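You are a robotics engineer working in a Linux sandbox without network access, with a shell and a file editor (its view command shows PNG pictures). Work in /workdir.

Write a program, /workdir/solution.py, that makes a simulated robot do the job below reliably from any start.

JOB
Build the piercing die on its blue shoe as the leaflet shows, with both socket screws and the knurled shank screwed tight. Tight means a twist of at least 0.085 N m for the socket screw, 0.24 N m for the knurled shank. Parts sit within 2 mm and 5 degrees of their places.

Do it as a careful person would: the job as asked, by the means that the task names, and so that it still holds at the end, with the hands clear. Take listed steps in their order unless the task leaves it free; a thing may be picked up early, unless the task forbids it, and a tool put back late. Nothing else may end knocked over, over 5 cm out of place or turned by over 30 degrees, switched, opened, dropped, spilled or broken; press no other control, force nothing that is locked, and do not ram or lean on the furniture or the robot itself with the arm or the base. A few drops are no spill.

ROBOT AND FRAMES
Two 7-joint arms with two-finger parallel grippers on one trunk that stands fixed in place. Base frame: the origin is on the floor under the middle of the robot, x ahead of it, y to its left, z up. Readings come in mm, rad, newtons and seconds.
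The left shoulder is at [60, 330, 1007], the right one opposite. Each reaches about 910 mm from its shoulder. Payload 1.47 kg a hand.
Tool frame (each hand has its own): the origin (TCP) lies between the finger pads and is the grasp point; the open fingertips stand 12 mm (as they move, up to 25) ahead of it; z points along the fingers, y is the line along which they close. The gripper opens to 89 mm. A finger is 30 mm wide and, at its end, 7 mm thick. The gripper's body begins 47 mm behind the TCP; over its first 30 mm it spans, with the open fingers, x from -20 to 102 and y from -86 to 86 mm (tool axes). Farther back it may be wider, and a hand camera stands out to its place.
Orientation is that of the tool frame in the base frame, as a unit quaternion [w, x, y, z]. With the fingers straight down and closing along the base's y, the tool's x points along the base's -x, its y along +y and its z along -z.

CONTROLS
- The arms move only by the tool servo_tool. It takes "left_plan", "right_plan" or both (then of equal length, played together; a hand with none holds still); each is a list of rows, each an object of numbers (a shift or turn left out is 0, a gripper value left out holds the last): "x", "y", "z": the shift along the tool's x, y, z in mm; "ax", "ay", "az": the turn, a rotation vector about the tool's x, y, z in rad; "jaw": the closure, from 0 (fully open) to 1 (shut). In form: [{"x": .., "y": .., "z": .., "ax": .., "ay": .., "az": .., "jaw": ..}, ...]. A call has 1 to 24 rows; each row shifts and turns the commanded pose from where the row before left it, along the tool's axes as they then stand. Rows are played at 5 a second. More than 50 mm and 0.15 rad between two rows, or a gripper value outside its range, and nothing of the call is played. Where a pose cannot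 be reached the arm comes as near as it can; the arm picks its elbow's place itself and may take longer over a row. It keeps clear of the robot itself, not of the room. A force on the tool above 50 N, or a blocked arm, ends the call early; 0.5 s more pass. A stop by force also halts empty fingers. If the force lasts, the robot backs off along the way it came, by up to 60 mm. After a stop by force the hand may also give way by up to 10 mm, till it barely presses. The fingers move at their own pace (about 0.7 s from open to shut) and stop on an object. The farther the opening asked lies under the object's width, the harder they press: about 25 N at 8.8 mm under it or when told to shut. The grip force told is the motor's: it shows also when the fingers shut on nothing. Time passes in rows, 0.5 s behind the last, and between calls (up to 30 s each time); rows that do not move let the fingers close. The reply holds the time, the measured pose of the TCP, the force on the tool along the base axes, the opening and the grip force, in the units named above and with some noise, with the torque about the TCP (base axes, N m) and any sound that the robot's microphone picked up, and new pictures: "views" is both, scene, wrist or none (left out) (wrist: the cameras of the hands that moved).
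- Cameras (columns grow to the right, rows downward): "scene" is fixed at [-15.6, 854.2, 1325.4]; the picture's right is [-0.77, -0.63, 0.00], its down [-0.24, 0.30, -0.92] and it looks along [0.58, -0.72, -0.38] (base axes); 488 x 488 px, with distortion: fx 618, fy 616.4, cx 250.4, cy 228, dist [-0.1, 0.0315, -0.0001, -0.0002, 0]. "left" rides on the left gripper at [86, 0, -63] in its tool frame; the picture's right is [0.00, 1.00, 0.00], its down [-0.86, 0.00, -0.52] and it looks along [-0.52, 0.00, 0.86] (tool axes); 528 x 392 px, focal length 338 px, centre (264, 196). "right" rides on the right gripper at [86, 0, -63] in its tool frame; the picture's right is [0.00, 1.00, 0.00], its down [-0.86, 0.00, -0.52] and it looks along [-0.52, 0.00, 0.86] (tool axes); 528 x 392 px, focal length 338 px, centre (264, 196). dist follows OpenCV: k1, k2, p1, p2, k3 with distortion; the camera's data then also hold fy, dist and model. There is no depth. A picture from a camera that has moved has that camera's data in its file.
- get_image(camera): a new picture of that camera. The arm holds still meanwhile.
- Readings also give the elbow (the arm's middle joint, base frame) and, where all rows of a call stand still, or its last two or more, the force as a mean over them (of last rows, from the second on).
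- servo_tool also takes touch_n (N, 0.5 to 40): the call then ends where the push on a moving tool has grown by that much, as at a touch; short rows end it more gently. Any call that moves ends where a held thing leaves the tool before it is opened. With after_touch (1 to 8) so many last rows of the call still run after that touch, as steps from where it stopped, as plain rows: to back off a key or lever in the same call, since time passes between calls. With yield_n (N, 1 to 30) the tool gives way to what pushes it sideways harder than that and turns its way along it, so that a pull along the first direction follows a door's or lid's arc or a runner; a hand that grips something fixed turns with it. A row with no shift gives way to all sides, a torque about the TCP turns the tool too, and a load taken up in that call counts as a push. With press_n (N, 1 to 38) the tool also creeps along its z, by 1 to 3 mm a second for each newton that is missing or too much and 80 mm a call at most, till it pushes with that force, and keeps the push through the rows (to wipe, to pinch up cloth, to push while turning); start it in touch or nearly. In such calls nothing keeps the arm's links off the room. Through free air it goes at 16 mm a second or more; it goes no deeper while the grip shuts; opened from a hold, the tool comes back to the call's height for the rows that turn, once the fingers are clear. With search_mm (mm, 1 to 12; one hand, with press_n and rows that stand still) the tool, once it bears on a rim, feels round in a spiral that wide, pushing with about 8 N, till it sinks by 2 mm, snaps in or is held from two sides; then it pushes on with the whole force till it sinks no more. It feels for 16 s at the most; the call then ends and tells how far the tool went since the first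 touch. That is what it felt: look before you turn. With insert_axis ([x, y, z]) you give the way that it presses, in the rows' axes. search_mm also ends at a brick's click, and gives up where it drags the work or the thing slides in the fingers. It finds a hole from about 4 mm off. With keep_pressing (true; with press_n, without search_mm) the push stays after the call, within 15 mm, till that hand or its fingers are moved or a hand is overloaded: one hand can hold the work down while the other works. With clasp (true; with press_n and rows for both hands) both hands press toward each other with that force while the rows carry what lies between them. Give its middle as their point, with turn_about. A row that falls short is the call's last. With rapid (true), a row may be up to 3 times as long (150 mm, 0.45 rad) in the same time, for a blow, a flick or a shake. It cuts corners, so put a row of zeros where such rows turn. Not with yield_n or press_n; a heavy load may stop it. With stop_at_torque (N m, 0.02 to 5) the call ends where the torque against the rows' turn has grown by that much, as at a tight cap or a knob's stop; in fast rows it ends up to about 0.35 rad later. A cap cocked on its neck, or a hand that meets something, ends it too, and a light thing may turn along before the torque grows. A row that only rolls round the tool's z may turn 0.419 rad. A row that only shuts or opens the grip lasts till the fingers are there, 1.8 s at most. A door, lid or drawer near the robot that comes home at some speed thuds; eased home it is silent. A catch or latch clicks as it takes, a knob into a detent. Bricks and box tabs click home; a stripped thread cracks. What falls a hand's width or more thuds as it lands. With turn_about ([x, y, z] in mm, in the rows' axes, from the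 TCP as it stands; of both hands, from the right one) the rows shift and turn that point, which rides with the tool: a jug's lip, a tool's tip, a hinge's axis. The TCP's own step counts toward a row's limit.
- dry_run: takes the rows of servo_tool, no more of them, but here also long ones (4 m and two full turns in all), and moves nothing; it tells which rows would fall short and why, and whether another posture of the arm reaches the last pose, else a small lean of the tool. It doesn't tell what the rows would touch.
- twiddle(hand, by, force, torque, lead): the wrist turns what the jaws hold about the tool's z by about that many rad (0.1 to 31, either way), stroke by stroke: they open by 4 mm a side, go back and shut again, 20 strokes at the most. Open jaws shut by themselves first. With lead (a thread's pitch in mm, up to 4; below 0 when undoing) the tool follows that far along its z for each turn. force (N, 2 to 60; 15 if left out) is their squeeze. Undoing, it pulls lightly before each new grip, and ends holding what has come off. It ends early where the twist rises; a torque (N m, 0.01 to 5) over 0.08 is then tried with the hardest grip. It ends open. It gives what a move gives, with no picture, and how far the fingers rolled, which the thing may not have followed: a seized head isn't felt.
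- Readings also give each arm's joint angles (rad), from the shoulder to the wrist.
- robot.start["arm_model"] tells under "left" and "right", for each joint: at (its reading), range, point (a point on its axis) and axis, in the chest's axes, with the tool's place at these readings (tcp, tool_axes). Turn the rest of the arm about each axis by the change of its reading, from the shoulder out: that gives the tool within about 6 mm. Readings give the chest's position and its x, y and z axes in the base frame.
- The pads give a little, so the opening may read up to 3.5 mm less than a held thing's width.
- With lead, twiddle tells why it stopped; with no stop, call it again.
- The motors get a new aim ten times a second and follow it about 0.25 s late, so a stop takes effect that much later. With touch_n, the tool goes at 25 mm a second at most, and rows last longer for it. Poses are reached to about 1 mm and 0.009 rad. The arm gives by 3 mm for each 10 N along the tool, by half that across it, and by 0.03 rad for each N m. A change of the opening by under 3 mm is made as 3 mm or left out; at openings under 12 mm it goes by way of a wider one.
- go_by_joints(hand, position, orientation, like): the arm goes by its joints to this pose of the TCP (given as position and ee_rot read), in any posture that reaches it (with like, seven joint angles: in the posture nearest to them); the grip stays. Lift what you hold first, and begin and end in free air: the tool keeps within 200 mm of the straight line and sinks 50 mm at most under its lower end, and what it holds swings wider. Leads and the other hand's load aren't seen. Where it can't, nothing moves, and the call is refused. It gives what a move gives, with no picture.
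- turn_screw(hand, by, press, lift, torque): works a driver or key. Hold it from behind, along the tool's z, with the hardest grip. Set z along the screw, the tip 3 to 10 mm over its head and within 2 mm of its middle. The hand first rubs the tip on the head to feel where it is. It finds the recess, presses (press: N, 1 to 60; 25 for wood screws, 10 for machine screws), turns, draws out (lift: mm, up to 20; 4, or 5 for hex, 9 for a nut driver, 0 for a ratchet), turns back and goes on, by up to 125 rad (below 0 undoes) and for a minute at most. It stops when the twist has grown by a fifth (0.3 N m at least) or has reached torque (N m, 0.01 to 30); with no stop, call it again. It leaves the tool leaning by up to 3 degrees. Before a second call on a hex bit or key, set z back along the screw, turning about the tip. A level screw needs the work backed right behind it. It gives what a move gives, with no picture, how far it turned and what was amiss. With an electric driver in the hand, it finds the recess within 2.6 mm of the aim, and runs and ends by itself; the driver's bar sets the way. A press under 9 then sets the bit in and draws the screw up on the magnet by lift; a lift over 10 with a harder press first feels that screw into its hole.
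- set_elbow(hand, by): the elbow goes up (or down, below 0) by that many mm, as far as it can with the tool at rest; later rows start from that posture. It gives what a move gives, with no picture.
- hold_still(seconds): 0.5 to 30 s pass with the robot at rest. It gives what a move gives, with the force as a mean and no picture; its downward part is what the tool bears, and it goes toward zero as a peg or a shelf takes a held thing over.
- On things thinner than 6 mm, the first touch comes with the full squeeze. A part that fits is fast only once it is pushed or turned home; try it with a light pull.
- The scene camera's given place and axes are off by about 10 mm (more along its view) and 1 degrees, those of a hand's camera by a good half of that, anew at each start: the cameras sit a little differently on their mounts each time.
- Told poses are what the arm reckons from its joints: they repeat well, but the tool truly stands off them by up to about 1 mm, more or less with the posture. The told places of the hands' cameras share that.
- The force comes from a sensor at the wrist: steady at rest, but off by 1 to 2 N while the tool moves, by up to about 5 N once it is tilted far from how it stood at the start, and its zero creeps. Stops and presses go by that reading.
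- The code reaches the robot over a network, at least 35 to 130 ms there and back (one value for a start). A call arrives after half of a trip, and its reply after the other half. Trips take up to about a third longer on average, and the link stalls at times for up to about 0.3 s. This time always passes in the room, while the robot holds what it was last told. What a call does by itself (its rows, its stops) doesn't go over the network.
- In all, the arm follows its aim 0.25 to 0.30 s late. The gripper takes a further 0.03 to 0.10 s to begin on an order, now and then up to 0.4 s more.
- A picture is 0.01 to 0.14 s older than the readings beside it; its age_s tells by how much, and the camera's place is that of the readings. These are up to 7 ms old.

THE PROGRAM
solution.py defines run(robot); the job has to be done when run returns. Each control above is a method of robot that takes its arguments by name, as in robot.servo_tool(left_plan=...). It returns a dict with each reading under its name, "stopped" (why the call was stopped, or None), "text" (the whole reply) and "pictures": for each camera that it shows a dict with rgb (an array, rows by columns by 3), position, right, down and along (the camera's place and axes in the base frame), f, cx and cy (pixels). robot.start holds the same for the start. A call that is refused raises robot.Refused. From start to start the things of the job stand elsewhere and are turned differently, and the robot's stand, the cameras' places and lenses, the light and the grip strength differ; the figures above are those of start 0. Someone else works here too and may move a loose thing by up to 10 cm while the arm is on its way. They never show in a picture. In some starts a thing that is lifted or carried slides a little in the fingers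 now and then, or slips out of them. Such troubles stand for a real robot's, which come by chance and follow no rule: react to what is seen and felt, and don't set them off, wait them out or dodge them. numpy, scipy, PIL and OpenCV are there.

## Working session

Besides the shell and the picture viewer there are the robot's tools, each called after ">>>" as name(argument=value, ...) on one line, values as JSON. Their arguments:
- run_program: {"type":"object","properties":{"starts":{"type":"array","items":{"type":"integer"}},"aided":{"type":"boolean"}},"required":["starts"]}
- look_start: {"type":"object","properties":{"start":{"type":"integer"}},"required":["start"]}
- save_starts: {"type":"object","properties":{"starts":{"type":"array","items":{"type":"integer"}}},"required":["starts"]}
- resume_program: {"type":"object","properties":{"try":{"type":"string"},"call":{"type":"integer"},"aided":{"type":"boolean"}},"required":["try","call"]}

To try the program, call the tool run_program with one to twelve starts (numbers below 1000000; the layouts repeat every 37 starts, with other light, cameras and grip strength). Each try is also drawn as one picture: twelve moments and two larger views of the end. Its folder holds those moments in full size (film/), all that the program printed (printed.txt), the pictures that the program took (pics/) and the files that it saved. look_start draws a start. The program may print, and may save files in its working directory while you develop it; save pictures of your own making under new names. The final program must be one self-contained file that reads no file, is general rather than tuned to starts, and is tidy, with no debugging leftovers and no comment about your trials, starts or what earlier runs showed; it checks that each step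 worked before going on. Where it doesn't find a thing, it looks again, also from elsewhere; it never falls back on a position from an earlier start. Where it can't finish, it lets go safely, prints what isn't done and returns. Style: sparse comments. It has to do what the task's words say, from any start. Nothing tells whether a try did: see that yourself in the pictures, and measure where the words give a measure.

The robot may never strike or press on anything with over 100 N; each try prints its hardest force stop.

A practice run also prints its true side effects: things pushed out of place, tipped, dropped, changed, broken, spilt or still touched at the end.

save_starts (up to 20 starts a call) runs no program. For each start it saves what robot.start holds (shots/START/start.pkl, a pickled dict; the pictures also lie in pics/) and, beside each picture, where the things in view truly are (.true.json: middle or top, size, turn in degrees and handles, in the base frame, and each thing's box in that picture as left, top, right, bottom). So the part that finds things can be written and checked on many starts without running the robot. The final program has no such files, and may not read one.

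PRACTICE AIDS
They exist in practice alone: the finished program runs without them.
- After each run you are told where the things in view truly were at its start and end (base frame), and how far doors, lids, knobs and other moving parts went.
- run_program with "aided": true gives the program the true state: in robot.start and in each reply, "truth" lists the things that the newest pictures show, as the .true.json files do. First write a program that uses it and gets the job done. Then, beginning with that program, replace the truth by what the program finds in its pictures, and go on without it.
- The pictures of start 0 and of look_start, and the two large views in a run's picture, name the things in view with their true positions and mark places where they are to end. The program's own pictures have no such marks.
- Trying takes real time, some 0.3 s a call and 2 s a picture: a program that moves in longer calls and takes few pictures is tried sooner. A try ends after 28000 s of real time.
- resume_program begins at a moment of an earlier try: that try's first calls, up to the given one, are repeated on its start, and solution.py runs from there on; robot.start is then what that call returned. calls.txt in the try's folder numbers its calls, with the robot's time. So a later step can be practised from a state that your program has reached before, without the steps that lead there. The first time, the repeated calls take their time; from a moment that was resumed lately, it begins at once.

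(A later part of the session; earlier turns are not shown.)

```bash
cd /workdir; cat dev/src/40_bench.py
```

```text
# ---------------------------------------------------------------- the bench

# What stands in the two racks: kind, place on the rack, height of the underside over the bench.
RACKS = {
    "left": [("pillar", -40, 30, 6), ("pillar", 40, 30, 6), ("dowel", -45, -30, 6), ("dowel", 0, -30, 6),
             ("shank", 45, -30, 7.5)],
    "right": [("punch", -45, -30, 6), ("punch", 0, -30, 6), ("screw", 45, -30, 6), ("screw", 45, 30, 6),
              ("tube", -30, 30, 22), ("key", -30, 30, 6)],
}
REST_HEIGHT = 13.0
ON_BENCH = [("die block", 0, 1), ("stripper", 0, 1), ("punch plate", REST_HEIGHT, 1),
            ("backing plate", REST_HEIGHT, 1), ("spring", 0, 2), ("bush", 0, 2)]
REVERSIBLE = ("dowel", "pillar", "spring", "bush")
FLAT = [3, 3, 0, 0, 0, 0.05]
UPRIGHT = [3, 3, 0, 0, 0, 0]
NEUTRAL = [0.0, 0.3, 0.0, 1.9, 0.0, 0.8, 0.0]


class Bench:
    """Knows where things are, and moves the arms among them."""

    def __init__(self, robot):
        self.robot = robot
        self.left, self.right = self.arms = Arm(robot, "left"), Arm(robot, "right")
        self.z = 740.0
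        self.shoe = None
        self.racks = {}
        self.homes, self.astray = [], []
        self.loose, self.built = [], []
        self.aim = None
        self.vain, self.phantoms, self.slides = [], [], []
        self.mat = None
        self.headroom = 12.0
        self.steps_done = 0

    def things(self, *except_for):
        everything = [self.shoe, *self.built, *self.racks.values(), *self.loose]
        return [part for part in everything if part and not any(part is e for e in except_for)]

    def cloud(self, *except_for):
        return np.vstack([part.cloud() for part in self.things(*except_for)])

    def nearer_arm(self, p):
        return min(self.arms, key=lambda arm: (bool(arm.held), distance(p, arm.shoulder)))

    def way(self, arm, p, R, width=None):
        """Poses that lead up, across and down to the goal, just high enough to clear everything."""
        relief = Relief(self.things(), self.z + (52 if self.racks else 120), 19)
        poses, needs = arm.sweep(np.array(p, float), R), []
        for pose in poses:
            hull = np.vstack([arm.hull(*pose, opening) for opening in {arm.width, width or arm.width}])
            needs.append(pose[0][2] + (relief.height(hull) - hull[:, 2]).max() + self.headroom)
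        needs = maximum_filter1d(needs, 3)
        heights = np.minimum(np.maximum.accumulate(needs), np.maximum.accumulate(needs[::-1])[::-1])
        across = [(arm.within_reach([q[0], q[1], max(q[2], height)], turn, 2), turn)
                  for (q, turn), height in zip(poses, heights)]
        top = across[-1][0] - p
        down = [(p + unit(top) * left, R) for left in (72, 48, 24, 0) if left < np.linalg.norm(top) - 0.01]
        return ([across[0], {}] * bool(arm.p[2] < heights[0] - 1) + [width] * (width is not None) + across[1:]
                + [{}] * bool(down) + down)

    def aloft(self, arm, p, R, spare):
        """A point near p from which the arm can swing freely."""
        tallest = max([part.cloud()[:, 2].max() for part in self.things()] + [self.z + 120])
        hang = p[2] - arm.hull(p, R, arm.width)[:, 2].min()
        return arm.within_reach([p[0], p[1], max(p[2], tallest + 60 + hang)], R, spare)

    def untwist(self, arm, p, R):
        """Swings the arm, high over the bench, to a posture from which it gets to the pose at ease."""
        ways = [self.way(arm, self.aloft(arm, arm.p, arm.R, spare), arm.R) for spare in (20, 70, 120, 170)]
        arm.follow(*next((way for way in ways if arm.can_follow(way)), ways[-1]), step=33)
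        via, posture = self.aloft(arm, p, R, 20), arm.natural(p, R)
        if posture is not None:
            posture = arm.chain.track(posture, [(p, R), (via, R)])
        log("untwist", arm.side, arm.read("joint angles"), "->", posture)
        if not arm.swing(via, R, NEUTRAL if posture is None else posture):
            arm.swing([520, 300 * arm.sign, 1020], pointing(0, 20), NEUTRAL)

    def move(self, arm, p, R, width=None, look=False):
        """Takes the hand to a pose over whatever is in between."""
        p = np.array(p, float)
        for attempt in range(3):
            way = self.way(arm, p, R, width)
            if attempt or not arm.can_follow(way, arm.natural(p, R)):
                self.untwist(arm, p, R)
                way = self.way(arm, p, R, width)
            if arm.follow(*way, step=33 if arm.held else 46, look=look):
                return
            if arm.reply["stopped"]:
                self.headroom = min(self.headroom + 15, 42)
        raise Trouble(f"the {arm.side} arm cannot get there")

    def travel(self, arm, p, R, width=None, look=False):
        self.park(self.right if arm is self.left else self.left)
        self.move(arm, p, R, width, look)

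    def park(self, arm):
        if not arm.parked:
            self.move(arm, [540, 410 * arm.sign, 980], pointing(0, 15))
            arm.parked = True

    def glance(self, arm, x, y, height=280, heading=0, tilt=28):
        R = pointing(heading, tilt)
        self.travel(arm, arm.within_reach([x, y, self.z + height], R, 6), R, None if arm.held else OPEN, look=True)
        return arm.view()

    def overview(self, wide=False):
        """Pictures of the whole working area from both hands."""
        places = [(600, 250, 280, 28), (760, 180, 230, 36), (590, 50, 260, 28)]
        if wide:
            places = [(580, 400, 240, 28), (740, 400, 220, 36), (760, 200, 210, 36), (730, 30, 210, 36),
                      (560, 40, 220, 25), (560, 220, 220, 25)]
        return [self.glance(arm, x, y * arm.sign - 45, height, 0, tilt)
                for arm in self.arms for x, y, height, tilt in places]

    def look_round(self, point):
        """Three pictures of a place from different sides."""
        arm = self.nearer_arm(point)
        heading, views = arm.radial(point), []
        least = np.clip((distance(point[:2], arm.shoulder[:2]) - 400) / 8, 12, 33)
        for aside, tilt in ((70, least), (0, least + 12), (-70, least)):
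            spot = point + spin(heading) @ [15 - 2.7 * tilt + 15 * bool(aside), aside, 0]
            views.append(self.glance(arm, *spot[:2], 160, heading, tilt))
        return views

    def find(self, kind, views, z, count=1, known=()):
        """Up to `count` upright parts of that kind, other than the known ones."""
        found = []
        for guess in scan(kind, views, z, 3 * count + 6):
            if guess.score < 0.25 or any(k.contains(guess.middle, 2) or k.contains(guess.top, 2) for k in known):
                continue
            part = fit(guess, views, FLAT if guess.shape.slabs else UPRIGHT, others=known)
            if part.score > 0.45 and tint_suits(part, views, self.mat):
                found.append((guess.score + part.score, part))
        chosen = []
        for _, part in sorted(found, key=lambda pair: -pair[0]):
            if len(chosen) < count and not any(c.contains(part.middle, 5) for c in chosen):
                chosen.append(part)
        return chosen

    def calibrate(self, arm, guess):
        views = []
        x, y = guess.p[:2]
        for dx, dy, height, heading, tilt in ((-30, 30, 175, -25, 30), (-30, 40, 165, -65, 30),
                                              (-50, 10, 160, 10, 18), (-25, 15, 165, -10, 40)):
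            views.append(self.glance(arm, x + dx, y + dy * arm.sign, height, heading * arm.sign, tilt))
        start = max((scan("shoe", views[:1], self.z + dz, 1)[0] for dz in (-12, 0, 12)),
                    key=lambda part: part.score - (np.linalg.norm(part.p[:2] - guess.p[:2]) > 30))
        shoe = calibrate(start, views, arm.mount)
        log("calibrate", arm.side, shoe.p, round(shoe.score, 2), arm.mount)
        if shoe.score < 0.6:
            raise Trouble(f"the {arm.side} camera could not be calibrated on the shoe")
        return shoe

    def take_stock(self, views):
        """Adds what the views show and is not yet known. Returns whether everything is known."""
        for rack in self.find("rack", views, self.z, 2 - len(self.racks), self.things()):
            side = "left" if rack.p[1] > self.shoe.p[1] else "right"
            self.racks[side] = rack
            self.loose += [Part(kind, rack.at(u, v, z), rack.R) for kind, u, v, z in RACKS[side]]
        complete = len(self.racks) == 2
        for kind, z, count in ON_BENCH:
            count -= sum(part.kind == kind for part in self.loose)
            found = self.find(kind, views, self.z + z, count, self.things()) if count else []
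            self.loose += found
            complete &= len(found) == count
            if z and found:
                self.homes.append(Part("rest", found[0].p - UP * z, found[0].R @ spin(90)))
                self.loose.append(self.homes[-1].moved())
        return complete

    def survey(self):
        for arm in self.arms:
            arm.parked = arm.swing([540, 330 * arm.sign, 1020], pointing(0, 20), NEUTRAL)
        views = self.overview()
        self.mat = bench_colour(views)
        guesses = [part for view in (views[2], views[5]) for dz in (-15, 0, 15)
                   for part in scan("shoe", [view], self.z + dz, 2) if tint_suits(part, [view], self.mat)]
        if not guesses:
            raise Trouble("the shoe was not found")
        guess = max(guesses, key=lambda part: part.score)
        a, b = self.calibrate(self.right, guess), self.calibrate(self.left, guess)
        self.shoe = Part("shoe", (a.p + b.p) / 2, spin(a.yaw + wrap(b.yaw - a.yaw, 180) / 2))
        self.z = self.shoe.p[2]
        if not self.take_stock(views):
            self.take_stock(self.overview(wide=True))

    def riders(self, base):
        """What moves with the shoe or a rack."""
        if base is self.shoe:
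            return list({*self.built, self.aim} - {None})
        return [part for part in self.loose if part.lean < 10 and base.contains(part.p, 2)]

    def shift(self, base, seen):
        origin, turn = base.p, spin(wrap(seen.yaw - base.yaw, 180))
        for part in [*self.riders(base), base]:
            part.p, part.R = origin + level(seen.p - origin) + turn @ (part.p - origin), turn @ part.R

    def track(self, base, views):
        """Follows the shoe or a rack to where the views show it, if it has been moved."""
        others = self.things(base, *self.riders(base))
        stayed = fit(base, views, FLAT, others=others)
        found = [fit(guess, views, FLAT, others=others) for guess in scan(base.kind, views, self.z, 3)
                 if guess.score > 0.2 and distance(guess.p, base.p) < 130 and abs(wrap(guess.yaw - base.yaw, 180)) < 50]
        seen = max([stayed, *found], key=lambda part: part.score + 0.08 * (part is stayed))
        log("track", base.kind, seen.p - base.p, round(wrap(seen.yaw - base.yaw, 180), 1), round(seen.score, 2), round(stayed.score, 2))
        if seen.score > 0.45 and tint_suits(seen, views, self.mat):
            self.shift(base, seen)

    def sockets(self, kind):
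        """The empty holes into which a part of that kind can drop."""
        places = [Part(kind, rack.at(u, v, z), rack.R) for side, rack in self.racks.items()
                  for other, u, v, z in RACKS[side] if other == kind]
        places += [self.aim.moved()] if self.aim and self.aim.kind == kind else []
        return [place for place in places if all(distance(place.p, part.p) > 5 for part in self.loose)]

    def is_phantom(self, part):
        """Whether the fingers have already shut on nothing at that pose."""
        return any(distance(part.middle, other.middle) < 5 and abs(part.axis @ other.axis) > 0.9
                   for other in self.phantoms)

    def spot(self, kind, views, near, reach):
        """The part of that kind, in any pose, that best suits the views within reach of a point."""
        known, flat = self.things(), bool(SHAPES[kind].slabs)
        for socket in self.sockets(kind):
            if is_seated(socket, views, self.mat, known, 0.07) and not self.is_phantom(socket):
                return socket
        if flat:
            heights = [0] if kind == "rest" else [0, 9, 22, 37] + [52, 72, 104] * (distance(near, self.shoe.p) < 220)
            guesses = [guess for z in heights for guess in scan(kind, views, self.z + z, 3 if z else 5)]
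        else:
            low, high = (np.clip(near[:2] + aside, [FRONT, -660], [BACK, 600]) for aside in (-reach, reach))
            guesses = hunt(kind, views, known, Relief(known, self.z), low, high)
            for guess in guesses[:4] * (kind not in REVERSIBLE):
                guesses.append(guess.moved(guess.at(0, 0, sum(guess.shape.body[1:])), guess.R * [1, -1, -1]))
                guesses[-1].score = guess.score
        found = [pair for guess in guesses if distance(guess.middle[:2], near[:2]) <= 1.5 * reach
                 for pair in self.refine(guess, views)]
        if found and max(part.score for _, part in found) < (0.62 if flat else 0.5):
            # It may lean on something.
            turns = [(0.35, 0, 0), (0.65, 0, 0), (0, 0.25, 0)] if flat else [(0, 0.25, 0), (0, 0.5, 0)]
            for (rank, part), turn, sign in product(sorted(found, key=lambda pair: -pair[0])[:4], turns, (-1, 1)):
                R = part.settled(self.z).R @ rot(np.multiply(sign, turn))
                guess = part.moved(part.middle - R[:, 2] * part.shape.height / 2, R)
                guess.p[2] += max(0, self.z - guess.cloud()[:, 2].min())
                guess.score = rank - part.score
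                found += self.refine(guess, views)
        found = [(rank, part) for rank, part in found
                 if part.score > 0.37 and tint_suits(part, views, self.mat) and not self.is_phantom(part)]
        for rank, part in sorted(found, key=lambda pair: -pair[0])[:4]: log("  guess", kind, part.middle, part.axis, round(rank, 2), round(part.score, 2))
        for view in views: log("spot", kind, view, *[part for _, part in sorted(found, key=lambda pair: -pair[0])[:1]], *known)
        return max(found, key=lambda pair: pair[0], default=(0, None))[1]

    def refine(self, guess, views):
        """Poses near a guess, each with its rank: how well it suits the views, and whether a part can rest so."""
        known, flat, part = self.things(), bool(guess.shape.slabs), guess
        for reaches in ((6, 4, 3), (2.5, 1.5, 1.5))[part.shape.radius < 15:]:
            part = fit(part, views, [3, 3, 3, 0.1, 0.1, 0.1 * flat], reaches, known, part.R)
        cloud = part.cloud()
        if any(other.contains(part.middle, -2) or other.contains(cloud, -1.5).mean() > 0.15
               or distance(other.middle, part.middle) < 4 for other in known):
            return []
        if part.kind in REVERSIBLE and part.axis[2] < 0:
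            part.p, part.R = part.top, part.R * [1, -1, -1]
        settled = part.settled(self.z)
        borne = cloud[:, 2].min() > self.z - 4 and any(other.contains(cloud, 5).any() for other in known)
        poses = [(guess.score + part.score - (0.06 if borne else 0.14), part)]
        if distance(settled.middle, part.middle) < 15:
            settled = fit(settled, views, FLAT if flat or part.lying else UPRIGHT, others=known)
            poses.append((guess.score + settled.score, settled))
        return poses

    def search(self, kind, near):
        """Finds a part that is not where it was: first near that place, then all over the bench."""
        views = self.look_round(near)
        for base in (self.shoe, *self.racks.values()):
            if distance(base.p[:2], near[:2]) < 130:
                self.track(base, views)
        part = self.spot(kind, views, near, 130)
        if part is None:
            part = self.spot(kind, self.overview(wide=True), self.shoe.p, 700)
        if part and distance(part.middle[:2], near[:2]) > 60:
            part = self.spot(kind, self.look_round(part.middle), part.middle, 50)
        if part is None:
            raise Trouble(f"the {kind} was not found")
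        log("found", kind, part.middle, part.axis, round(part.yaw, 1), truth(kind))
        self.loose.insert(0, part)
        return part

    def forget(self, part):
        self.loose = [other for other in self.loose if other is not part]

    def find_anew(self, part, near=None):
        self.forget(part)
        return self.search(part.kind, part.middle if near is None else near)

    def locate(self, kind):
        """A loose part of that kind."""
        for arm in self.arms:
            if arm.dropped:
                part, arm.dropped = arm.dropped, None
                self.search(part.kind, part.middle)
        return next((part for part in self.loose if part.kind == kind), None) or self.search(kind, self.shoe.top)
```

```bash
cd /workdir/runs; for r in 029_start202 029_start208; do echo == $r; grep -E "DROP|found|slide|slid|level|vain|TROUBLE|plan |track" $r/log.txt | cut -c1-190 | awk '/DROP row punch/{f=1} f' | head -70; done
```

```text
== 029_start202
 361   829 DROP row punch [ 5.09 27.35 70.78] 
 361   829 TROUBLE the punch was dropped 
 366   837 track rack [-0.34 -1.26  0.  ] -0.3 0.78 0.78 
 366   837 found punch [ 710.6  -187.69  745.92] [0.99 0.13 0.06] 7.3 T[[711,-186,746,-63,87],[668,-276,765,-97,0]] 
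 366   837 plan punch none 
 366   837 plan punch none 
 366   837 slide punch right [-119.02  -15.29    0.  ] 0 30 38 
 369   852 slid [-115.86  -17.35   -9.29] [ 1.7 -2.6  9. ] -1.2 0.0 
 373   860 found punch [ 615.46 -151.05  745.92] [0.72 0.69 0.06] 43.7 T[[615,-150,746,-47,87],[668,-276,765,-97,0]] 
 373   860 plan punch none 
 373   860 plan punch right 144 44 3 7.5 10.3 
 389   896 track shoe [-0.18 -1.62  0.  ] -0.1 0.57 0.57 
 389   896 found punch [581.77 -59.8  745.92] [-0.31  0.95  0.06] 107.9 T[[582,-59,746,18,87],[668,-276,765,-97,0]] 
 389   896 plan punch right 62 108 1 10.3 7.8 
 398   920 DROP row punch [ 9.61 18.57 85.61] 
 398   920 TROUBLE the punch was dropped 
 401   926 track rack [-0.05 -0.05  0.  ] 0.0 0.92 0.92 
 401   926 found punch [ 695.54 -187.11  745.92] [0.66 0.75 0.06] 48.9 T[[696,-186,746,154,87],[668,-276,765,-97,0]] 
 401   926 plan punch none 
 401   926 plan punch none 
 401   926 slide punch right [19.62 -3.86  0.  ] 6.5 48 51 
 404   939 slid [22.69 -2.46  0.46] [-1.2 -0.2 10.9] -1.3 0.0 
 409   950 track rack [0.11 0.22 0.  ] 0.0 0.9 0.9 
 409   950 found punch [ 717.42 -190.9   745.92] [0.65 0.76 0.06] 49.7 T[[718,-190,746,-45,87],[668,-276,765,-97,0]] 
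 409   950 plan punch none 
 409   950 plan punch none 
 409   950 slide punch right [-19.68   3.59   0.  ] 6.5 48 35 
 412   962 slid [-17.84   5.98  -6.87] [1.9 2.  3.1] -1.3 6.8 
 417   974 track rack [ 0.2  -0.42  0.  ] -0.1 0.89 0.89 
 417   974 found punch [ 715.71 -190.52  745.92] [0.5  0.86 0.06] 59.7 T[[716,-189,746,176,87],[668,-276,765,-97,0]] 
 417   974 plan punch none 
 417   974 plan punch none 
 417   974 slide punch right [-90.     0.44   0.  ] 6.5 58 54 
 420   989 slid [-82.7    0.94  -9.66] [6.6 0.4 9.3] -1.1 6.8 
 425  1002 track rack [-7.91 -0.19  0.  ] 6.2 0.94 0.19 
 428  1008 found punch [ 713.63 -191.64  745.92] [0.46 0.89 0.06] 62.9 T[[714,-190,746,154,87],[660,-279,765,-91,0]] 
 428  1008 plan punch none 
 428  1008 plan punch none 
 428  1008 slide punch no room 
 431  1016 track rack [0.21 0.32 0.  ] 0.0 0.9 0.9 
 431  1016 found punch [ 714.51 -191.97  745.92] [0.4  0.92 0.06] 66.5 T[[714,-190,746,154,87],[660,-279,765,-91,0]] 
 431  1016 plan punch none 
 431  1016 plan punch none 
 431  1016 slide punch no room 
 436  1028 track rack [ 0.04 -0.25  0.  ] -0.2 0.82 0.82 
 436  1028 found punch [ 714.4  -191.99  745.92] [0.4  0.91 0.06] 66.4 T[[714,-190,746,154,87],[660,-279,765,-91,0]] 
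 436  1028 plan punch none 
 436  1028 plan punch none 
 436  1028 slide punch no room 
 439  1037 track rack [-0.22 -0.03  0.  ] 0.0 0.83 0.83 
 439  1037 found punch [ 713.88 -191.55  745.92] [0.41 0.91 0.06] 65.8 T[[714,-190,746,154,87],[660,-279,765,-91,0]] 
 439  1037 plan punch none 
 439  1037 plan punch none 
 439  1037 slide punch no room 
 444  1048 track rack [0.04 0.2  0.  ] 0.1 0.94 0.94 
 444  1048 found punch [ 714.74 -192.28  745.92] [0.43 0.9  0.06] 64.8 T[[714,-190,746,154,87],[660,-279,765,-91,0]] 
 444  1048 plan punch none 
 444  1048 plan punch none 
 444  1048 slide punch no room 
 447  1057 track rack [ 0.04 -0.56  0.  ] 0.0 0.88 0.88 
 447  1057 found punch [ 713.93 -192.13  745.92] [0.41 0.91 0.06] 66.0 T[[714,-190,746,154,87],[660,-279,765,-91,0]] 
 447  1057 plan punch none 
 447  1057 plan punch none 
 447  1057 slide punch no room 
 452  1069 track rack [0.06 0.45 0.  ] -0.0 0.95 0.95 
 452  1069 found punch [ 712.88 -196.3   745.92] [-0.42 -0.91  0.06] -114.9 T[[714,-190,746,154,87],[660,-279,765,-91,0]] 
 452  1069 plan punch none 
 452  1069 plan punch none 
 452  1069 slide punch no room 
 455  1078 track rack [-0.01 -0.2   0.  ] -0.1 0.84 0.84 
== 029_start208
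 281   644 DROP row punch [ 4.8  25.76 84.23] 
 281   644 TROUBLE the punch was dropped 
 286   652 track rack [ 0.1 -0.5  0. ] -0.0 0.66 0.66 
 286   652 found punch [ 720.02 -194.96  745.01] [0.91 0.42 0.06] 24.9 T[[720,-194,746,-59,87],[674,-268,765,-110,0]] 
 286   652 plan punch none 
 286   652 plan punch none 
 286   652 slide punch right [18.14  8.42  0.  ] 0 30 50 
 289   664 slid [19.39  8.54 -0.68] [-3.4 -2.4 10. ] -1.5 0.0 
 293   672 track rack [-0.37  0.11  0.  ] 0.2 0.55 0.55 
 293   672 found punch [ 739.09 -186.23  745.01] [0.9  0.44 0.06] 25.9 T[[739,-186,746,-59,87],[674,-268,765,-110,0]] 
 293   672 plan punch none 
 293   672 plan punch none 
 293   672 slide punch right [-19.95   1.44   0.  ] 6.5 25 51 
 296   683 slid [-15.23   1.42   0.18] [ 3.3 -0.8  7.9] -1.1 6.4 
 301   694 track rack [-0.19 -0.05  0.  ] -0.1 0.83 0.83 
 301   694 found punch [ 724.81 -186.75  745.01] [0.91 0.41 0.06] 24.2 T[[725,-186,746,-48,87],[674,-268,765,-110,0]] 
 301   694 plan punch none 
 301   694 plan punch none 
 301   694 slide punch right [-19.9    2.03   0.  ] 6.5 24 50 
 304   706 slid [-14.33   3.54   0.77] [3.2 0.4 9.6] -1.0 0.0 
 309   715 track rack [ 1.14 -0.58  0.  ] -0.2 0.58 0.58 
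 309   715 found punch [ 713.58 -190.02  744.39] [0.93 0.37 0.  ] -67.3 T[[713,-188,746,-49,87],[674,-268,765,-110,0]] 
 309   715 plan punch none 
 309   715 plan punch none 
 309   715 slide punch right [-158.42   22.41    0.  ] 6.5 22 39 
 312   731 slid [-155.41   22.62   -0.33] [ 3.  -1.   9.4] -0.9 7.7 
 317   740 found punch [ 558.35 -167.96  745.01] [0.91 0.41 0.06] 24.3 T[[558,-167,746,-49,87],[671,-272,765,-107,0]] 
 317   740 plan punch none 
 317   740 plan punch right 144 24 1 10.9 10.3 
 325   757 refused it found no way there; nothing moved 
 325   757 refused it found no way there; nothing moved 
 334   777 found punch [ 580.04 -141.91  745.01] [-0.17  0.98  0.06] 99.9 T[[580,-141,746,27,87],[671,-272,765,-107,0]] 
 334   777 plan punch right 62 100 1 10.3 7.8 
 343   800 DROP row punch [ 0.62 14.91 57.09] 
 343   800 TROUBLE the punch was dropped 
 346   806 track rack [-2.98 -1.9   0.  ] 2.2 0.75 0.75 
 346   806 found punch [ 723.9  -197.77  745.01] [0.5  0.86 0.06] 59.8 T[[724,-196,746,-34,87],[671,-272,765,-107,0]] 
 346   806 plan punch none 
 346   806 plan punch none 
 346   806 slide punch right [-17.28  10.07   0.  ] 6.5 58 23 
 349   819 slid [-16.37  10.92  -5.7 ] [-2.3 -0.6  6.9] -0.4 5.3 
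 354   831 track rack [-0.71 -0.01  0.  ] 0.2 0.48 0.48 
 354   831 found punch [ 723.18 -200.05  745.01] [-0.55 -0.83  0.06] -123.3 T[[726,-194,746,160,87],[671,-272,765,-107,0]] 
 354   831 plan punch none 
 354   831 plan punch none 
 354   831 slide punch right [10.98 16.72  0.  ] 0 30 50 
 357   843 slid [13.76 12.11  0.22] [-3.9 -6.1 10.1] -1.3 0.0 
 363   853 track rack [0.43 0.26 0.  ] 0.0 0.68 0.68 
 363   853 found punch [ 737.63 -185.25  745.01] [0.5  0.86 0.06] 60.1 T[[738,-184,746,-48,87],[671,-272,765,-107,0]] 
 363   853 plan punch none 
 363   853 plan punch none 
 363   853 slide punch right [-120.     -0.12    0.  ] 6.5 59 35 
 366   869 slid [-114.59   -0.97   -9.16] [6.2 0.3 8.8] -0.8 7.3 
 371   880 track rack [-4.11 -3.13  0.  ] 3.9 0.67 0.29 
 374   887 found punch [ 742.01 -190.62  745.01] [0.51 0.86 0.06] 59.2 T[[742,-189,746,-52,87],[666,-276,765,-103,0]] 
 374   887 plan punch none 
 374   887 plan punch none 
 374   887 slide punch no room 
 377   896 track rack [-0.54  0.8   0.  ] 0.2 0.62 0.62 
 377   896 found punch [ 742.39 -190.79  745.01] [0.51 0.86 0.06] 59.2 T[[742,-189,746,-52,87],[666,-276,765,-103,0]] 
 377   896 plan punch none 
 377   896 plan punch none 
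 377   896 slide punch no room 
 382   909 track rack [ 0.01 -0.56  0.  ] -0.0 0.8 0.8 
 382   909 found punch [ 741.82 -190.84  745.01] [0.51 0.86 0.06] 59.2 T[[742,-189,746,-52,87],[666,-276,765,-103,0]] 
 382   909 plan punch none 
 382   909 plan punch none 
 382   909 slide punch no room 
 385   918 track rack [-0.03  0.19  0.  ] -0.1 0.56 0.56 
 385   918 found punch [ 742.48 -191.03  745.01] [0.5  0.86 0.06] 59.6 T[[742,-189,746,-52,87],[666,-276,765,-103,0]] 
```

```bash
cd /workdir/runs; for r in 029_start203 029_start205 029_start206; do echo == $r; grep -E "DROP|found|slide|slid|level|vain|TROUBLE|plan |shut" $r/log.txt | cut -c1-200 | awk '/DROP row screw/{f=1} /plan pillar/{f=0} f' | head -90; done
```

```text
== 029_start203
 117   303 DROP row screw [ 3.89  6.65 65.64] 
 117   303 TROUBLE the screw was dropped 
 120   308 found screw [ 705.69 -320.91  780.25] [-0.01 -0.01  1.  ] 2.7 T[[706,-321,781,-88,0],[761,-336,765,-97,0]] 
 120   308 plan screw right 12 3 0.0 11.0 10.1 
 124   317 shut 9.4 25.1 [ 0.2 -0.1  0.1] [ 0.28 -0.43 -0.01] 
 127   322 DROP row screw [-4.71 31.24 73.91] 
 127   322 TROUBLE the screw was dropped 
 132   330 found screw [ 696.64 -297.55  779.45] [-0.01  0.02  1.  ] -2.1 T[[697,-297,781,-92,1],[761,-336,765,-97,0]] 
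 132   330 plan screw right 12 -2 0.0 11.0 10.1 
 136   339 shut 9.4 24.5 [0.6 0.1 0.2] [-0.07  0.12 -0.21] 
 146   356 plan screw right 28 8 1.4 10.9 10.2 
 150   365 shut 9.4 23.9 [0.3 0.  0.2] [-0.18  0.48 -0.31] 
 153   370 DROP row screw [-10.7   18.11  87.3 ] 
 153   370 TROUBLE the screw was dropped 
 156   376 found screw [ 751.37 -315.9   780.41] [-0.02 -0.03  1.  ] -24.5 T[[722,-4,780,-90,0],[752,-318,781,-86,1]] 
 156   376 plan screw right 28 6 1.4 11.0 10.2 
 160   386 shut 10.1 24.7 [ 0.5 -0.2  0.5] [-0.13 -0.25 -0.09] 
 163   391 DROP row screw [ 8.63  6.88 66.69] 
 163   391 TROUBLE the screw was dropped 
 168   399 found screw [ 801.17 -324.17  743.7 ] [-0.53  0.84  0.08] 122.4 T[[722,-4,780,-90,0],[801,-325,744,-148,86]] 
 168   399 plan screw none 
 168   399 plan screw none 
 168   399 slide screw right [  2.47 -59.95   0.  ] 3.25 -60 23 
 171   414 slid [  4.77 -54.31  -5.13] [-1.1  4.8  9.3] -0.1 5.6 
 176   425 found screw [ 809.87 -326.27  743.7 ] [-0.63  0.77  0.08] 129.0 T[[722,-4,780,-90,0],[810,-327,744,44,86]] 
 176   425 plan screw none 
 176   425 plan screw none 
 176   425 slide screw right [  9.43 -59.25   0.  ] 3.25 -53 23 
 179   439 slid [ 13.03 -54.61  -5.13] [-1.8  4.7  9.7] -0.1 5.2 
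 187   458 found screw [ 816.75 -323.03  743.7 ] [-0.54  0.84  0.08] 123.0 T[[722,-4,780,-90,0],[817,-324,744,-150,86]] 
 187   458 plan screw none 
 187   458 plan screw none 
 187   458 slide screw right [  4.67 -89.88   0.  ] 3.25 -59 23 
 190   472 slid [  6.62 -84.49  -5.13] [-3.   4.5 10.3] 0.0 5.2 
 200   494 found screw [ 818.28 -326.43  743.7 ] [-0.6   0.79  0.08] 127.4 T[[722,-4,780,-90,0],[818,-326,744,-159,86]] 
 200   494 plan screw none 
 200   494 plan screw none 
 200   494 slide screw right [-15.9  -12.13   0.  ] 3.25 -54 14 
 203   506 slid [-6.32 -6.13 -0.72] [0.2 0.2 1.5] -0.3 3.8 
 208   516 found screw [ 816.56 -328.34  743.7 ] [-0.68  0.73  0.08] 133.3 T[[722,-4,780,-90,0],[817,-329,744,48,86]] 
 208   516 plan screw none 
 208   516 plan screw none 
 208   516 slide screw right [ 27.44 -29.11   0.  ] 3.25 -49 23 
 211   530 slid [ 28.07 -28.22  -4.73] [-4.5  1.4  8.8] 0.1 3.5 
 216   542 found screw [ 830.43 -329.97  743.7 ] [-0.56  0.82  0.08] 124.4 T[[722,-4,780,-90,0],[830,-331,744,-150,86]] 
 216   542 plan screw none 
 216   542 plan screw none 
 216   542 slide screw right [-25.96 -54.1    0.  ] 3.25 -58 23 
 219   556 slid [-21.35 -49.23  -5.43] [2.4 5.6 8.9] -0.5 5.6 
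 224   568 found screw [ 831.55 -330.93  743.7 ] [-0.54  0.84  0.08] 122.9 T[[722,-4,780,-90,0],[831,-331,744,-150,86]] 
 224   568 plan screw none 
 224   568 plan screw none 
 224   568 slide screw right [19.97  1.02  0.  ] 3.25 -59 23 
 227   582 slid [22.51  1.59 -1.89] [-2.4  0.8  9.1] -0.3 2.8 
 232   594 found screw [ 858.35 -321.32  743.7 ] [-0.3   0.95  0.08] 107.6 T[[722,-4,780,-90,0],[859,-322,744,-179,86]] 
 232   594 plan screw none 
 232   594 plan screw none 
 232   594 slide screw right [ -34.23 -156.3     0.  ] 3.25 -74 23 
 235   607 slid [-1.   -8.87 -2.13] [1.3 0.  1.5] -0.1 3.5 
 240   618 found screw [ 859.24 -321.57  743.7 ] [-0.35  0.93  0.08] 110.9 T[[722,-4,780,-90,0],[860,-322,744,-175,86]] 
 240   618 plan screw none 
 240   618 plan screw none 
 240   618 slide screw right [ -25.39 -157.97    0.  ] 3.25 -71 23 
 243   634 slid [ -22.07 -152.94   -5.69] [ 0.   6.  10.8] 0.2 3.8 
 251   652 found screw [ 860.34 -324.66  743.7 ] [-0.34  0.94  0.08] 109.9 T[[722,-4,780,-90,0],[861,-324,744,-176,86]] 
 251   652 plan screw none 
 251   652 plan screw none 
 251   652 slide screw no room 
 256   662 found screw [ 860.03 -323.43  743.7 ] [-0.34  0.94  0.08] 110.2 T[[722,-4,780,-90,0],[861,-324,744,-176,86]] 
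 256   662 TROUBLE the screw could not be taken 
 256   662 plan screw none 
 256   662 plan screw none 
 256   662 slide screw right [-37.55 -13.8    0.  ] 3.25 -72 23 
 259   675 slid [-32.76 -12.43  -4.83] [4.8 0.9 6. ] 0.0 4.5 
 264   686 found screw [ 841.95 -334.39  743.7 ] [-0.65  0.75  0.08] 130.8 T[[722,-4,780,-90,0],[842,-334,744,-139,85]] 
 264   686 plan screw none 
 264   686 plan screw none 
 264   686 slide screw right [-19.73 -56.66   0.  ] 3.25 -51 23 
 267   700 slid [-14.93 -49.76  -5.79] [2.2 6.1 9.9] 0.1 5.6 
 275   718 found screw [ 851.88 -328.37  743.7 ] [-0.43  0.9   0.08] 115.7 T[[722,-4,780,-90,0],[852,-328,744,27,86]] 
 275   718 plan screw none 
 275   718 plan screw none 
 275   718 slide screw right [ -11.99 -159.55    0.  ] 3.25 -66 23 
 278   732 slid [  -7.98 -154.66   -5.13] [-1.1  6.2  9.7] -0.3 5.6 
 286   751 found screw [ 857.07 -339.82  743.7 ] [-0.2   0.98  0.08] 101.8 T[[722,-4,780,-90,0],[857,-340,744,176,86]] 
 286   751 plan screw none 
 286   751 plan screw none 
 286   751 slide screw right [ -50.03 -151.98    0.  ] 3.25 -80 23 
 289   767 slid [ -45.94 -146.16   -5.03] [-0.5  6.  10.3] -0.2 5.2 
 299   788 found screw [ 853.73 -343.46  743.7 ] [-0.35  0.93  0.08] 110.3 T[[722,-4,780,-90,0],[854,-343,744,24,86]] 
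== 029_start205
 138   356 DROP row screw [ 5.43 33.6  76.24] 
 138   356 TROUBLE the screw was dropped 
 141   362 found screw [ 728.29 -292.34  780.67] [-0.   -0.01  1.  ] -12.2 T[[728,-292,781,-60,0],[773,-295,765,-59,0]] 
 141   362 plan screw right 12 18 0.0 10.9 10.1 
 145   373 shut 9.7 27.5 [0.3 0.  0.2] [ 0.35 -0.57 -0.03] 
 148   378 DROP row screw [-13.84  42.22  77.45] 
 148   378 TROUBLE the screw was dropped 
 153   386 found screw [ 696.14 -264.06  765.48] [-0.75  0.65  0.1 ] 106.1 T[[696,-264,766,50,86],[773,-295,765,-59,0]] 
 153   386 plan screw none 
 153   386 plan screw none 
 153   386 slide screw no room 
 156   397 found screw [ 696.06 -264.11  765.55] [-0.75  0.65  0.1 ] 107.7 T[[696,-264,766,50,86],[773,-295,765,-59,0]] 
 156   397 plan screw none 
 156   397 plan screw none 
 156   397 slide screw no room 
 159   409 found screw [ 696.11 -264.06  765.64] [-0.75  0.65  0.11] 107.4 T[[696,-264,766,50,86],[773,-295,765,-59,0]] 
 159   409 plan screw none 
 159   409 plan screw none 
 159   409 slide screw no room 
 164   422 found screw [ 695.89 -264.01  766.63] [-0.75  0.63  0.2 ] 123.1 T[[696,-264,766,50,86],[773,-295,765,-59,0]] 
 164   422 plan screw none 
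 164   422 plan screw none 
 164   422 slide screw no room 
 167   432 found screw [ 696.05 -263.89  765.71] [-0.75  0.65  0.12] 110.6 T[[696,-264,766,50,86],[773,-295,765,-59,0]] 
 167   432 plan screw none 
 167   432 plan screw none 
 167   432 slide screw no room 
 172   444 found screw [ 695.89 -263.96  766.68] [-0.74  0.65  0.18] 117.5 T[[696,-264,766,50,86],[773,-295,765,-59,0]] 
 172   444 plan screw none 
 172   444 plan screw none 
 172   444 slide screw no room 
 175   454 found screw [ 696.17 -263.87  764.83] [-0.75  0.66  0.06] 89.5 T[[696,-264,766,50,86],[773,-295,765,-59,0]] 
 175   454 plan screw none 
 175   454 plan screw none 
 175   454 slide screw no room 
 180   467 found screw [ 696.06 -263.91  766.41] [-0.75  0.65  0.15] 114.7 T[[696,-264,766,50,86],[773,-295,765,-59,0]] 
 180   467 plan screw none 
 180   467 plan screw none 
 180   467 slide screw no room 
 183   477 found screw [ 695.97 -264.33  767.62] [-0.75  0.62  0.23] 122.8 T[[696,-264,766,50,86],[773,-295,765,-59,0]] 
 183   477 plan screw none 
 183   477 plan screw none 
 183   477 slide screw no room 
 188   490 found screw [ 696.23 -264.1   765.43] [-0.75  0.65  0.14] 113.7 T[[696,-264,766,50,86],[773,-295,765,-59,0]] 
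 188   490 plan screw none 
 188   490 plan screw none 
 188   490 slide screw no room 
 193   504 found screw [ 696.18 -263.89  765.45] [-0.75  0.65  0.12] 108.9 T[[696,-264,766,50,86],[773,-295,765,-59,0]] 
 193   504 TROUBLE the screw could not be taken 
 193   504 plan screw none 
 193   504 plan screw none 
 193   504 slide screw no room 
 196   515 found screw [ 696.08 -264.26  765.26] [-0.75  0.64  0.17] 118.7 T[[696,-264,766,50,86],[773,-295,765,-59,0]] 
 196   515 plan screw none 
 196   515 plan screw none 
 196   515 slide screw no room 
 199   526 found screw [ 695.99 -263.94  766.04] [-0.75  0.64  0.14] 115.6 T[[696,-264,766,50,86],[773,-295,765,-59,0]] 
 199   526 plan screw none 
 199   526 plan screw none 
 199   526 slide screw no room 
 204   538 found screw [ 695.85 -263.64  766.76] [-0.74  0.65  0.17] 116.4 T[[696,-264,766,50,86],[773,-295,765,-59,0]] 
 204   538 plan screw none 
 204   538 plan screw none 
 204   538 slide screw no room 
 207   549 found screw [ 695.91 -265.14  771.1 ] [-0.73  0.56  0.39] 132.0 T[[696,-264,766,50,86],[773,-295,765,-59,0]] 
 207   549 plan screw right 36 -37 1 1.7 7.2 
 211   560 shut 0.0 21.7 [ 0.5 -0.1  0.3] [ 0.51 -0.08  0.35] 
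 212   561 vain [0.51 0.02 0.35] 
 217   570 found screw [ 696.14 -263.89  765.27] [-0.75  0.66  0.07] 95.2 T[[696,-264,766,50,86],[773,-295,765,-59,0]] 
 217   570 plan screw none 
 217   570 plan screw none 
 217   570 slide screw no room 
 220   580 found screw [ 689.83 -258.16  766.58] [-0.74  0.67  0.07] 89.0 T[[696,-264,766,50,86],[773,-295,765,-59,0]] 
 220   580 plan screw none 
 220   580 plan screw none 
 220   580 slide screw no room 
 225   596 found screw [ 695.7  -263.82  766.25] [-0.74  0.64  0.19] 119.4 T[[696,-264,766,50,86],[773,-295,765,-59,0]] 
 225   596 plan screw none 
 225   596 plan screw none 
 225   596 slide screw no room 
 228   607 found screw [ 690.25 -258.08  765.81] [-0.74  0.67  0.01] 57.4 T[[696,-264,766,50,86],[773,-295,765,-59,0]] 
 228   607 plan screw none 
 228   607 plan screw none 
 228   607 slide screw no room 
 233   623 found screw [ 702.22 -269.19  764.81] [ 0.75 -0.65 -0.13] 112.5 T[[696,-264,766,50,86],[773,-295,765,-59,0]] 
 233   623 plan screw none 
 233   623 plan screw none 
 233   623 slide screw no room 
 236   633 found screw [ 696.05 -263.88  765.81] [-0.75  0.64  0.15] 115.6 T[[696,-264,766,50,86],[773,-295,765,-59,0]] 
 236   633 TROUBLE the screw could not be taken 
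== 029_start206
 142   367 DROP row screw [-5.07 10.04 48.26] 
 142   367 TROUBLE the screw was dropped 
 145   373 found screw [ 686.63 -334.6   764.08] [ 0.38  0.93 -0.02] -34.0 T[[686,-335,766,-27,86],[742,-353,765,-81,0]] 
 145   373 plan screw none 
 145   373 plan screw none 
 145   373 slide screw right [ -45.42 -111.07    0.  ] 3.25 -112 14 
 147   387 level [ 0.87 -0.85 -0.42] -0.42 
 148   391 slid [ -44.53 -111.95    0.63] [-0.3  0.3 -0.8] -0.7 4.3 
 153   402 found screw [ 639.57 -449.89  744.48] [0.36 0.93 0.08] 69.1 T[[639,-449,744,-24,86]] 
 153   402 plan screw none 
 153   402 plan screw right 75 -111 1 10.2 11.0 
 157   414 shut 9.6 26.2 [-1.  -0.3 -0.6] [ 0.28  0.11 -0.37] 
 165   431 found screw [ 639.86 -459.87  744.48] [-0.97  0.24  0.08] 166.2 T[[640,-459,744,72,86]] 
 165   431 plan screw right 36 -14 1 11.0 7.2 
 171   443 shut 9.6 27.2 [ 3.2  1.2 -1.2] [ 0.4  -0.2   0.12] 
 173   447 refused it found no way there; nothing moved 
 173   447 refused it found no way there; nothing moved 
 175   454 DROP row screw [ 8.58 29.62 81.87] 
 175   454 TROUBLE the screw was dropped 
 180   464 found screw [ 695.7  -310.27  769.63] [ 0.12  0.97 -0.19] -97.7 T[[695,-310,766,-12,86],[742,-353,765,-81,0]] 
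 180   464 plan screw none 
 180   464 plan screw none 
 180   464 slide screw right [ -19.73 -158.78    0.  ] 0 45 18 
 182   477 level [ 1.34 -0.77 -4.78] -7.13 
 183   482 slid [ -18.56 -159.17   -4.08] [1.6 0.6 0.4] 0.4 0.0 
 194   502 found screw [ 696.9  -311.4   764.65] [0.02 1.   0.1 ] 43.4 T[[696,-311,766,-5,86],[742,-353,765,-81,0]] 
 194   502 plan screw none 
 194   502 plan screw none 
 194   502 slide screw right [  2.01 119.98   0.  ] 0 -45 38 
 196   515 level [ 1.06  0.64 -1.15] -3.54 
 197   519 slid [  3.16 121.54  -1.15] [ 0.4  0.6 -1.9] -1.8 0.0 
 206   537 found screw [ 702.56 -263.62  765.22] [-0.85  0.52  0.13] 126.3 T[[701,-264,766,60,86],[739,-337,765,-80,5]] 
 206   537 plan screw right 62 149 9 1.5 3.8 
 214   555 shut 9.6 26.6 [0.2 1.3 2.2] [1.04 0.47 0.13] 
 223   579 TROUBLE the screw slipped out of the fingers 
 224   582 refused it found no way there; nothing moved 
 224   582 refused it found no way there; nothing moved 
 233   604 found screw [802.07  32.88 744.48] [0.4  0.91 0.08] 66.2 T[[800,33,744,173,86]] 
 233   604 plan screw none 
 233   604 plan screw none 
 233   604 slide screw right [  9.65 -89.48   0.  ] 3.25 65 30 
 237   621 slid [ 10.84 -86.28  -4.15] [2.8 3.7 9.6] 0.1 4.3 
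 242   631 found screw [812.63 -50.69 742.75] [0.4  0.92 0.02] -13.1 T[[812,-51,744,-39,86]] 
 242   631 plan screw none 
 242   631 plan screw none 
 242   631 slide screw right [ -7.92 -18.36   0.  ] 0 60 38 
 245   642 slid [ -6.33 -20.04  -4.  ] [ 2.6 -2.   6.9] 0.5 0.0 
 249   651 found screw [807.3  -49.51 744.48] [0.3  0.95 0.08] 72.5 T[[807,-50,744,163,86]] 
 249   651 plan screw none 
 249   651 plan screw none 
 249   651 slide screw right [-4.31 19.53  0.  ] 3.25 72 50 
 252   664 slid [ 1.12 12.99  0.7 ] [4.9 0.1 2.3] 0.9 4.1 
 257   674 found screw [809.92 -41.48 744.48] [0.34 0.94 0.08] 69.8 T[[809,-42,744,164,86]] 
 257   674 plan screw none 
 257   674 plan screw none 
 257   674 slide screw right [ -6.89 -18.77   0.  ] 0 45 38 
 260   685 slid [ -4.35 -19.66  -4.26] [ 2.2 -0.6  7.4] 0.2 0.0 
 264   693 found screw [810.22 -41.83 744.48] [0.5  0.86 0.08] 60.0 T[[810,-42,744,149,86]] 
 264   693 plan screw none 
 264   693 plan screw none 
 264   693 slide screw right [10.   17.32  0.  ] 3.25 60 38 
 267   706 slid [13.35 14.09  1.36] [ 2.3 -2.9 10.2] 0.5 0.0 
 272   716 found screw [815.01 -38.55 744.48] [0.5  0.86 0.08] 59.6 T[[814,-39,744,150,86]] 
 272   716 plan screw none 
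 272   716 plan screw none 
 272   716 slide screw right [-9.87 17.39  0.  ] 3.25 61 51 
 275   728 slid [-5.07 13.44  1.13] [ 6.4 -2.7 11.3] 1.0 4.1 
 280   738 found screw [806.21 -33.19 744.48] [0.33 0.94 0.08] 70.6 T[[806,-33,744,-16,86]] 
 280   738 plan screw none 
 280   738 plan screw none 
 280   738 slide screw right [ -6.66 -18.86   0.  ] 0 45 38 
 283   750 slid [ -4.39 -20.23  -5.66] [2.7 0.2 6.4] 0.6 0.0 
 287   758 found screw [816.83 -39.71 744.48] [0.75 0.66 0.08] 41.2 T[[816,-40,744,127,86]] 
 287   758 plan screw none 
 287   758 plan screw none 
 287   758 slide screw right [ -6.45 -18.93   0.  ] 3.25 42 40 
 290   770 slid [ -2.67 -19.67  -2.84] [5.9 0.4 8.7] 0.9 3.5 
 295   780 found screw [814.07 -44.09 744.48] [0.83 0.55 0.08] 33.7 T[[813,-44,744,126,86]] 
 295   780 plan screw none 
 295   780 plan screw none 
 295   780 slide screw right [ 11.11 -16.63   0.  ] 3.25 34 28 
 298   791 slid [ 11.98 -18.57  -5.25] [ 1.  -0.8  5.3] 0.1 3.5 
 303   800 found screw [818.73 -51.43 744.48] [0.92 0.38 0.08] 22.3 T[[818,-51,744,-68,86]] 
 303   800 plan screw none 
 303   800 plan screw none 
 303   800 slide screw right [-18.5  -7.6   0. ] 3.25 22 28 
 306   813 slid [-14.74  -5.28  -3.35] [2.3 1.1 0.1] 0.1 4.1 
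 311   822 found screw [818.61 -51.91 744.48] [0.95 0.31 0.08] 18.0 T[[818,-52,744,-73,86]] 
 311   822 TROUBLE the screw could not be taken 
 311   822 TROUBLE SKIP screw the screw could not be taken 
```

```bash
cd /workdir/runs; for r in 02[3-9]_*; do [ -f $r/log.txt ] && grep -H -A14 "slipped out" $r/log.txt | grep -E "slipped out|found" | cut -c1-170 | sed 's#/log.txt##' | awk '/slipped/{p=1; print; next} p&&/found/{print; p=0}'; done; cat ../dev/st.py ../dev/t29.py ../dev/t31.py ../dev/show.py
```

```text
026_start66: 115   303 TROUBLE the stripper slipped out of the fingers 
026_start66- 121   314 found stripper [ 607.1  -237.93  745.54] [0. 0. 1.] -94.5 T[] 
027_start70: 314   795 TROUBLE the punch plate slipped out of the fingers 
027_start70- 317   802 found punch plate [808.23 269.09 744.47] [0. 0. 1.] -71.6 T[] 
027_start70: 360   894 TROUBLE the punch slipped out of the fingers 
027_start70- 363   901 found punch [ 668.47 -244.34  768.11] [0.24 0.97 0.02] 0.2 T[] 
027_start70: 382   954 TROUBLE the punch slipped out of the fingers 
027_start72: 362   907 TROUBLE the backing plate slipped out of the fingers 
027_start72- 365   914 found backing plate [ 742.45 -544.46  743.62] [0. 0. 1.] -116.2 T[] 
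027_start73: 405   950 TROUBLE the shank slipped out of the fingers 
027_start73- 412   964 found shank [672.15 164.5  779.62] [0. 0. 1.] -103.3 T[] 
028_start87:  79   229 TROUBLE the bush slipped out of the fingers 
028_start87-  83   238 found bush [551.93 -24.53 748.34] [0. 0. 1.] 23.3 T[] 
028_start88: 334   822 TROUBLE the punch slipped out of the fingers 
028_start88- 337   828 found punch [ 666.27 -288.9   765.58] [ 0.54 -0.84 -0.03] 54.5 T[] 
029_start206: 117   313 TROUBLE the stripper slipped out of the fingers 
029_start206- 120   321 found stripper [ 573.75 -306.58  746.4 ] [0. 0. 1.] -65.5 T[[573,-306,746,-66,0]] 
029_start206: 223   579 TROUBLE the screw slipped out of the fingers 
029_start206- 224   582 refused it found no way there; nothing moved 
from core import *
import pickle
class R0:
    start=pickle.load(open('/workdir/shots/0/start.pkl','rb'))
def rich(x):
    if isinstance(x, tuple) and x and isinstance(x[0], str) and x[0] == "Part": return Part(*x[1:])
    if isinstance(x, tuple) and x and isinstance(x[0], str) and x[0] == "Chain":
        c = Chain.__new__(Chain); c.__dict__.update(x[1]); return c
    if isinstance(x, list): return [rich(v) for v in x]
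    if isinstance(x, dict): return {k: rich(v) for k, v in x.items()}
    return x
def state(run,save=None):
    S=pickle.load(open(f'/workdir/runs/{run}/saves.pkl','rb'))
    j,l,r,_=rich(pickle.loads(S[save or max(S)]))
    J=Job(R0); J.__dict__.update(j); J.left.__dict__.update(l); J.right.__dict__.update(r)
    return J
"""share of fallen poses for which a grasp is planned"""
from st import *
import glob,sys,time,collections
kinds=sys.argv[1].split(','); N=int(sys.argv[2])
rng=np.random.default_rng(int(sys.argv[3]) if len(sys.argv)>3 else 0)
seq=[(k,l) for k,ss in STEPS for l in ss]
states=collections.defaultdict(list)
for d in sorted(glob.glob('/workdir/runs/02[78]_start*')):
    run=d.split('/')[-1]
    for save in pickle.load(open(d+'/saves.pkl','rb')):
        J=state(run,save); n=len(J.built)
        if not(run.endswith('88') and n>13): states[seq[n][0]].append((run,save))
def sample(kind):
    while True:
        run,save=states[kind][rng.integers(len(states[kind]))]
        J=state(run,save); n=len(J.built)
        old=next(p for p in J.loose if p.kind==kind); J.forget(old)
        m=old.p+np.append(rng.normal(size=2)*35,0)
        if m[0]<500: continue
        floor=float(Relief([t for t in J.things() if t.kind in('rack','shoe')],J.z).height(m))
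        axis=spin(rng.uniform(0,360))[:,0]
        part=Part(kind,m-axis*old.shape.height/2,aligned(axis,-UP)).settled(floor)
        if any(t.contains(part.cloud(),-0.2).any() or part.contains(t.cloud(),-0.2).any() for t in J.things()): continue
        J.loose.insert(0,part); J.aim=Part(kind,J.shoe.at(*seq[n][1]),J.shoe.R); J.vain=[]
        return J,part,floor>J.z+5,(run,save)
if __name__=='__main__':
  for kind in kinds:
    C=collections.Counter(); t=time.time()
    for i in range(N):
        J,part,on,_=sample(kind)
        r='direct' if J.plan(part,[J.seat(J.aim)]) else 'via' if J.plan(part,list(J.free_places(part))) else 'none'
        C[('rack ' if on else 'mat ')+r]+=1
    print(kind,dict(sorted(C.items())),'%.1fs'%((time.time()-t)/N),flush=True)
import sys
kind=sys.argv[1]; M=int(sys.argv[2]); sys.argv=[sys.argv[0],kind,'60']
from t29 import *
ims=[]; C=collections.Counter()
while len(ims)<M:
    J,part,on,w=sample(kind)
    pl=J.plan(part,[J.seat(J.aim)]) or J.plan(part,list(J.free_places(part)))
    C[bool(pl)]+=1
    if pl: continue
    way=J.slider(part,J.escapes(part))
    im=np.full((330,330,3),255,np.uint8); c=part.middle
    px=lambda q:np.round(np.stack([165-(q[...,1]-c[1]),165-(q[...,0]-c[0])],-1)).astype(np.int32)
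    for t in sorted(J.things(),key=lambda t:t.cloud()[:,2].max()):
        h=int(np.clip(230-(t.cloud()[:,2].max()-740)*1.8,0,255))
        cv2.fillConvexPoly(im,cv2.convexHull(px(t.cloud())),(255,0,0) if t is part else (h,h,h))
    cv2.fillConvexPoly(im,cv2.convexHull(px(part.cloud())),(255,0,0)); cv2.circle(im,tuple(px(part.top).tolist()),3,(0,0,255),-1)
    if way:
        cv2.arrowedLine(im,tuple(px(c).tolist()),tuple(px(c+way[0]).tolist()),(0,160,0),2)
        cv2.putText(im,'%s %.0f t%.0f'%(way[1].side,way[4],math.degrees(math.acos(-way[3][2,2]))),(5,320),0,0.5,(0,0,0))
    cv2.rectangle(im,(0,0),(329,329),(0,0,0))
    ims.append(im)
print(C)
cv2.imwrite('/workdir/pics/a.png',np.vstack([np.hstack(ims[i:i+5]) for i in range(0,M,5)])[...,::-1])
from core import *
R=recs(sys.argv[1]); idx=eval(sys.argv[2]) if sys.argv[2]!='all' else range(len(R))
cols=int(sys.argv[3]); hw=int(sys.argv[4]); hh=int(sys.argv[5]); sc=int(sys.argv[6])
mont([draw(R[i][1],R[i][2],sc,((R[i][2][0].middle if R[i][2] else R[i][1].tcp),hw,hh),others=R[i][2]) for i in idx],cols,'/workdir/pics/a.png',1,[f'{i} {R[i][0]}' for i in idx])
```

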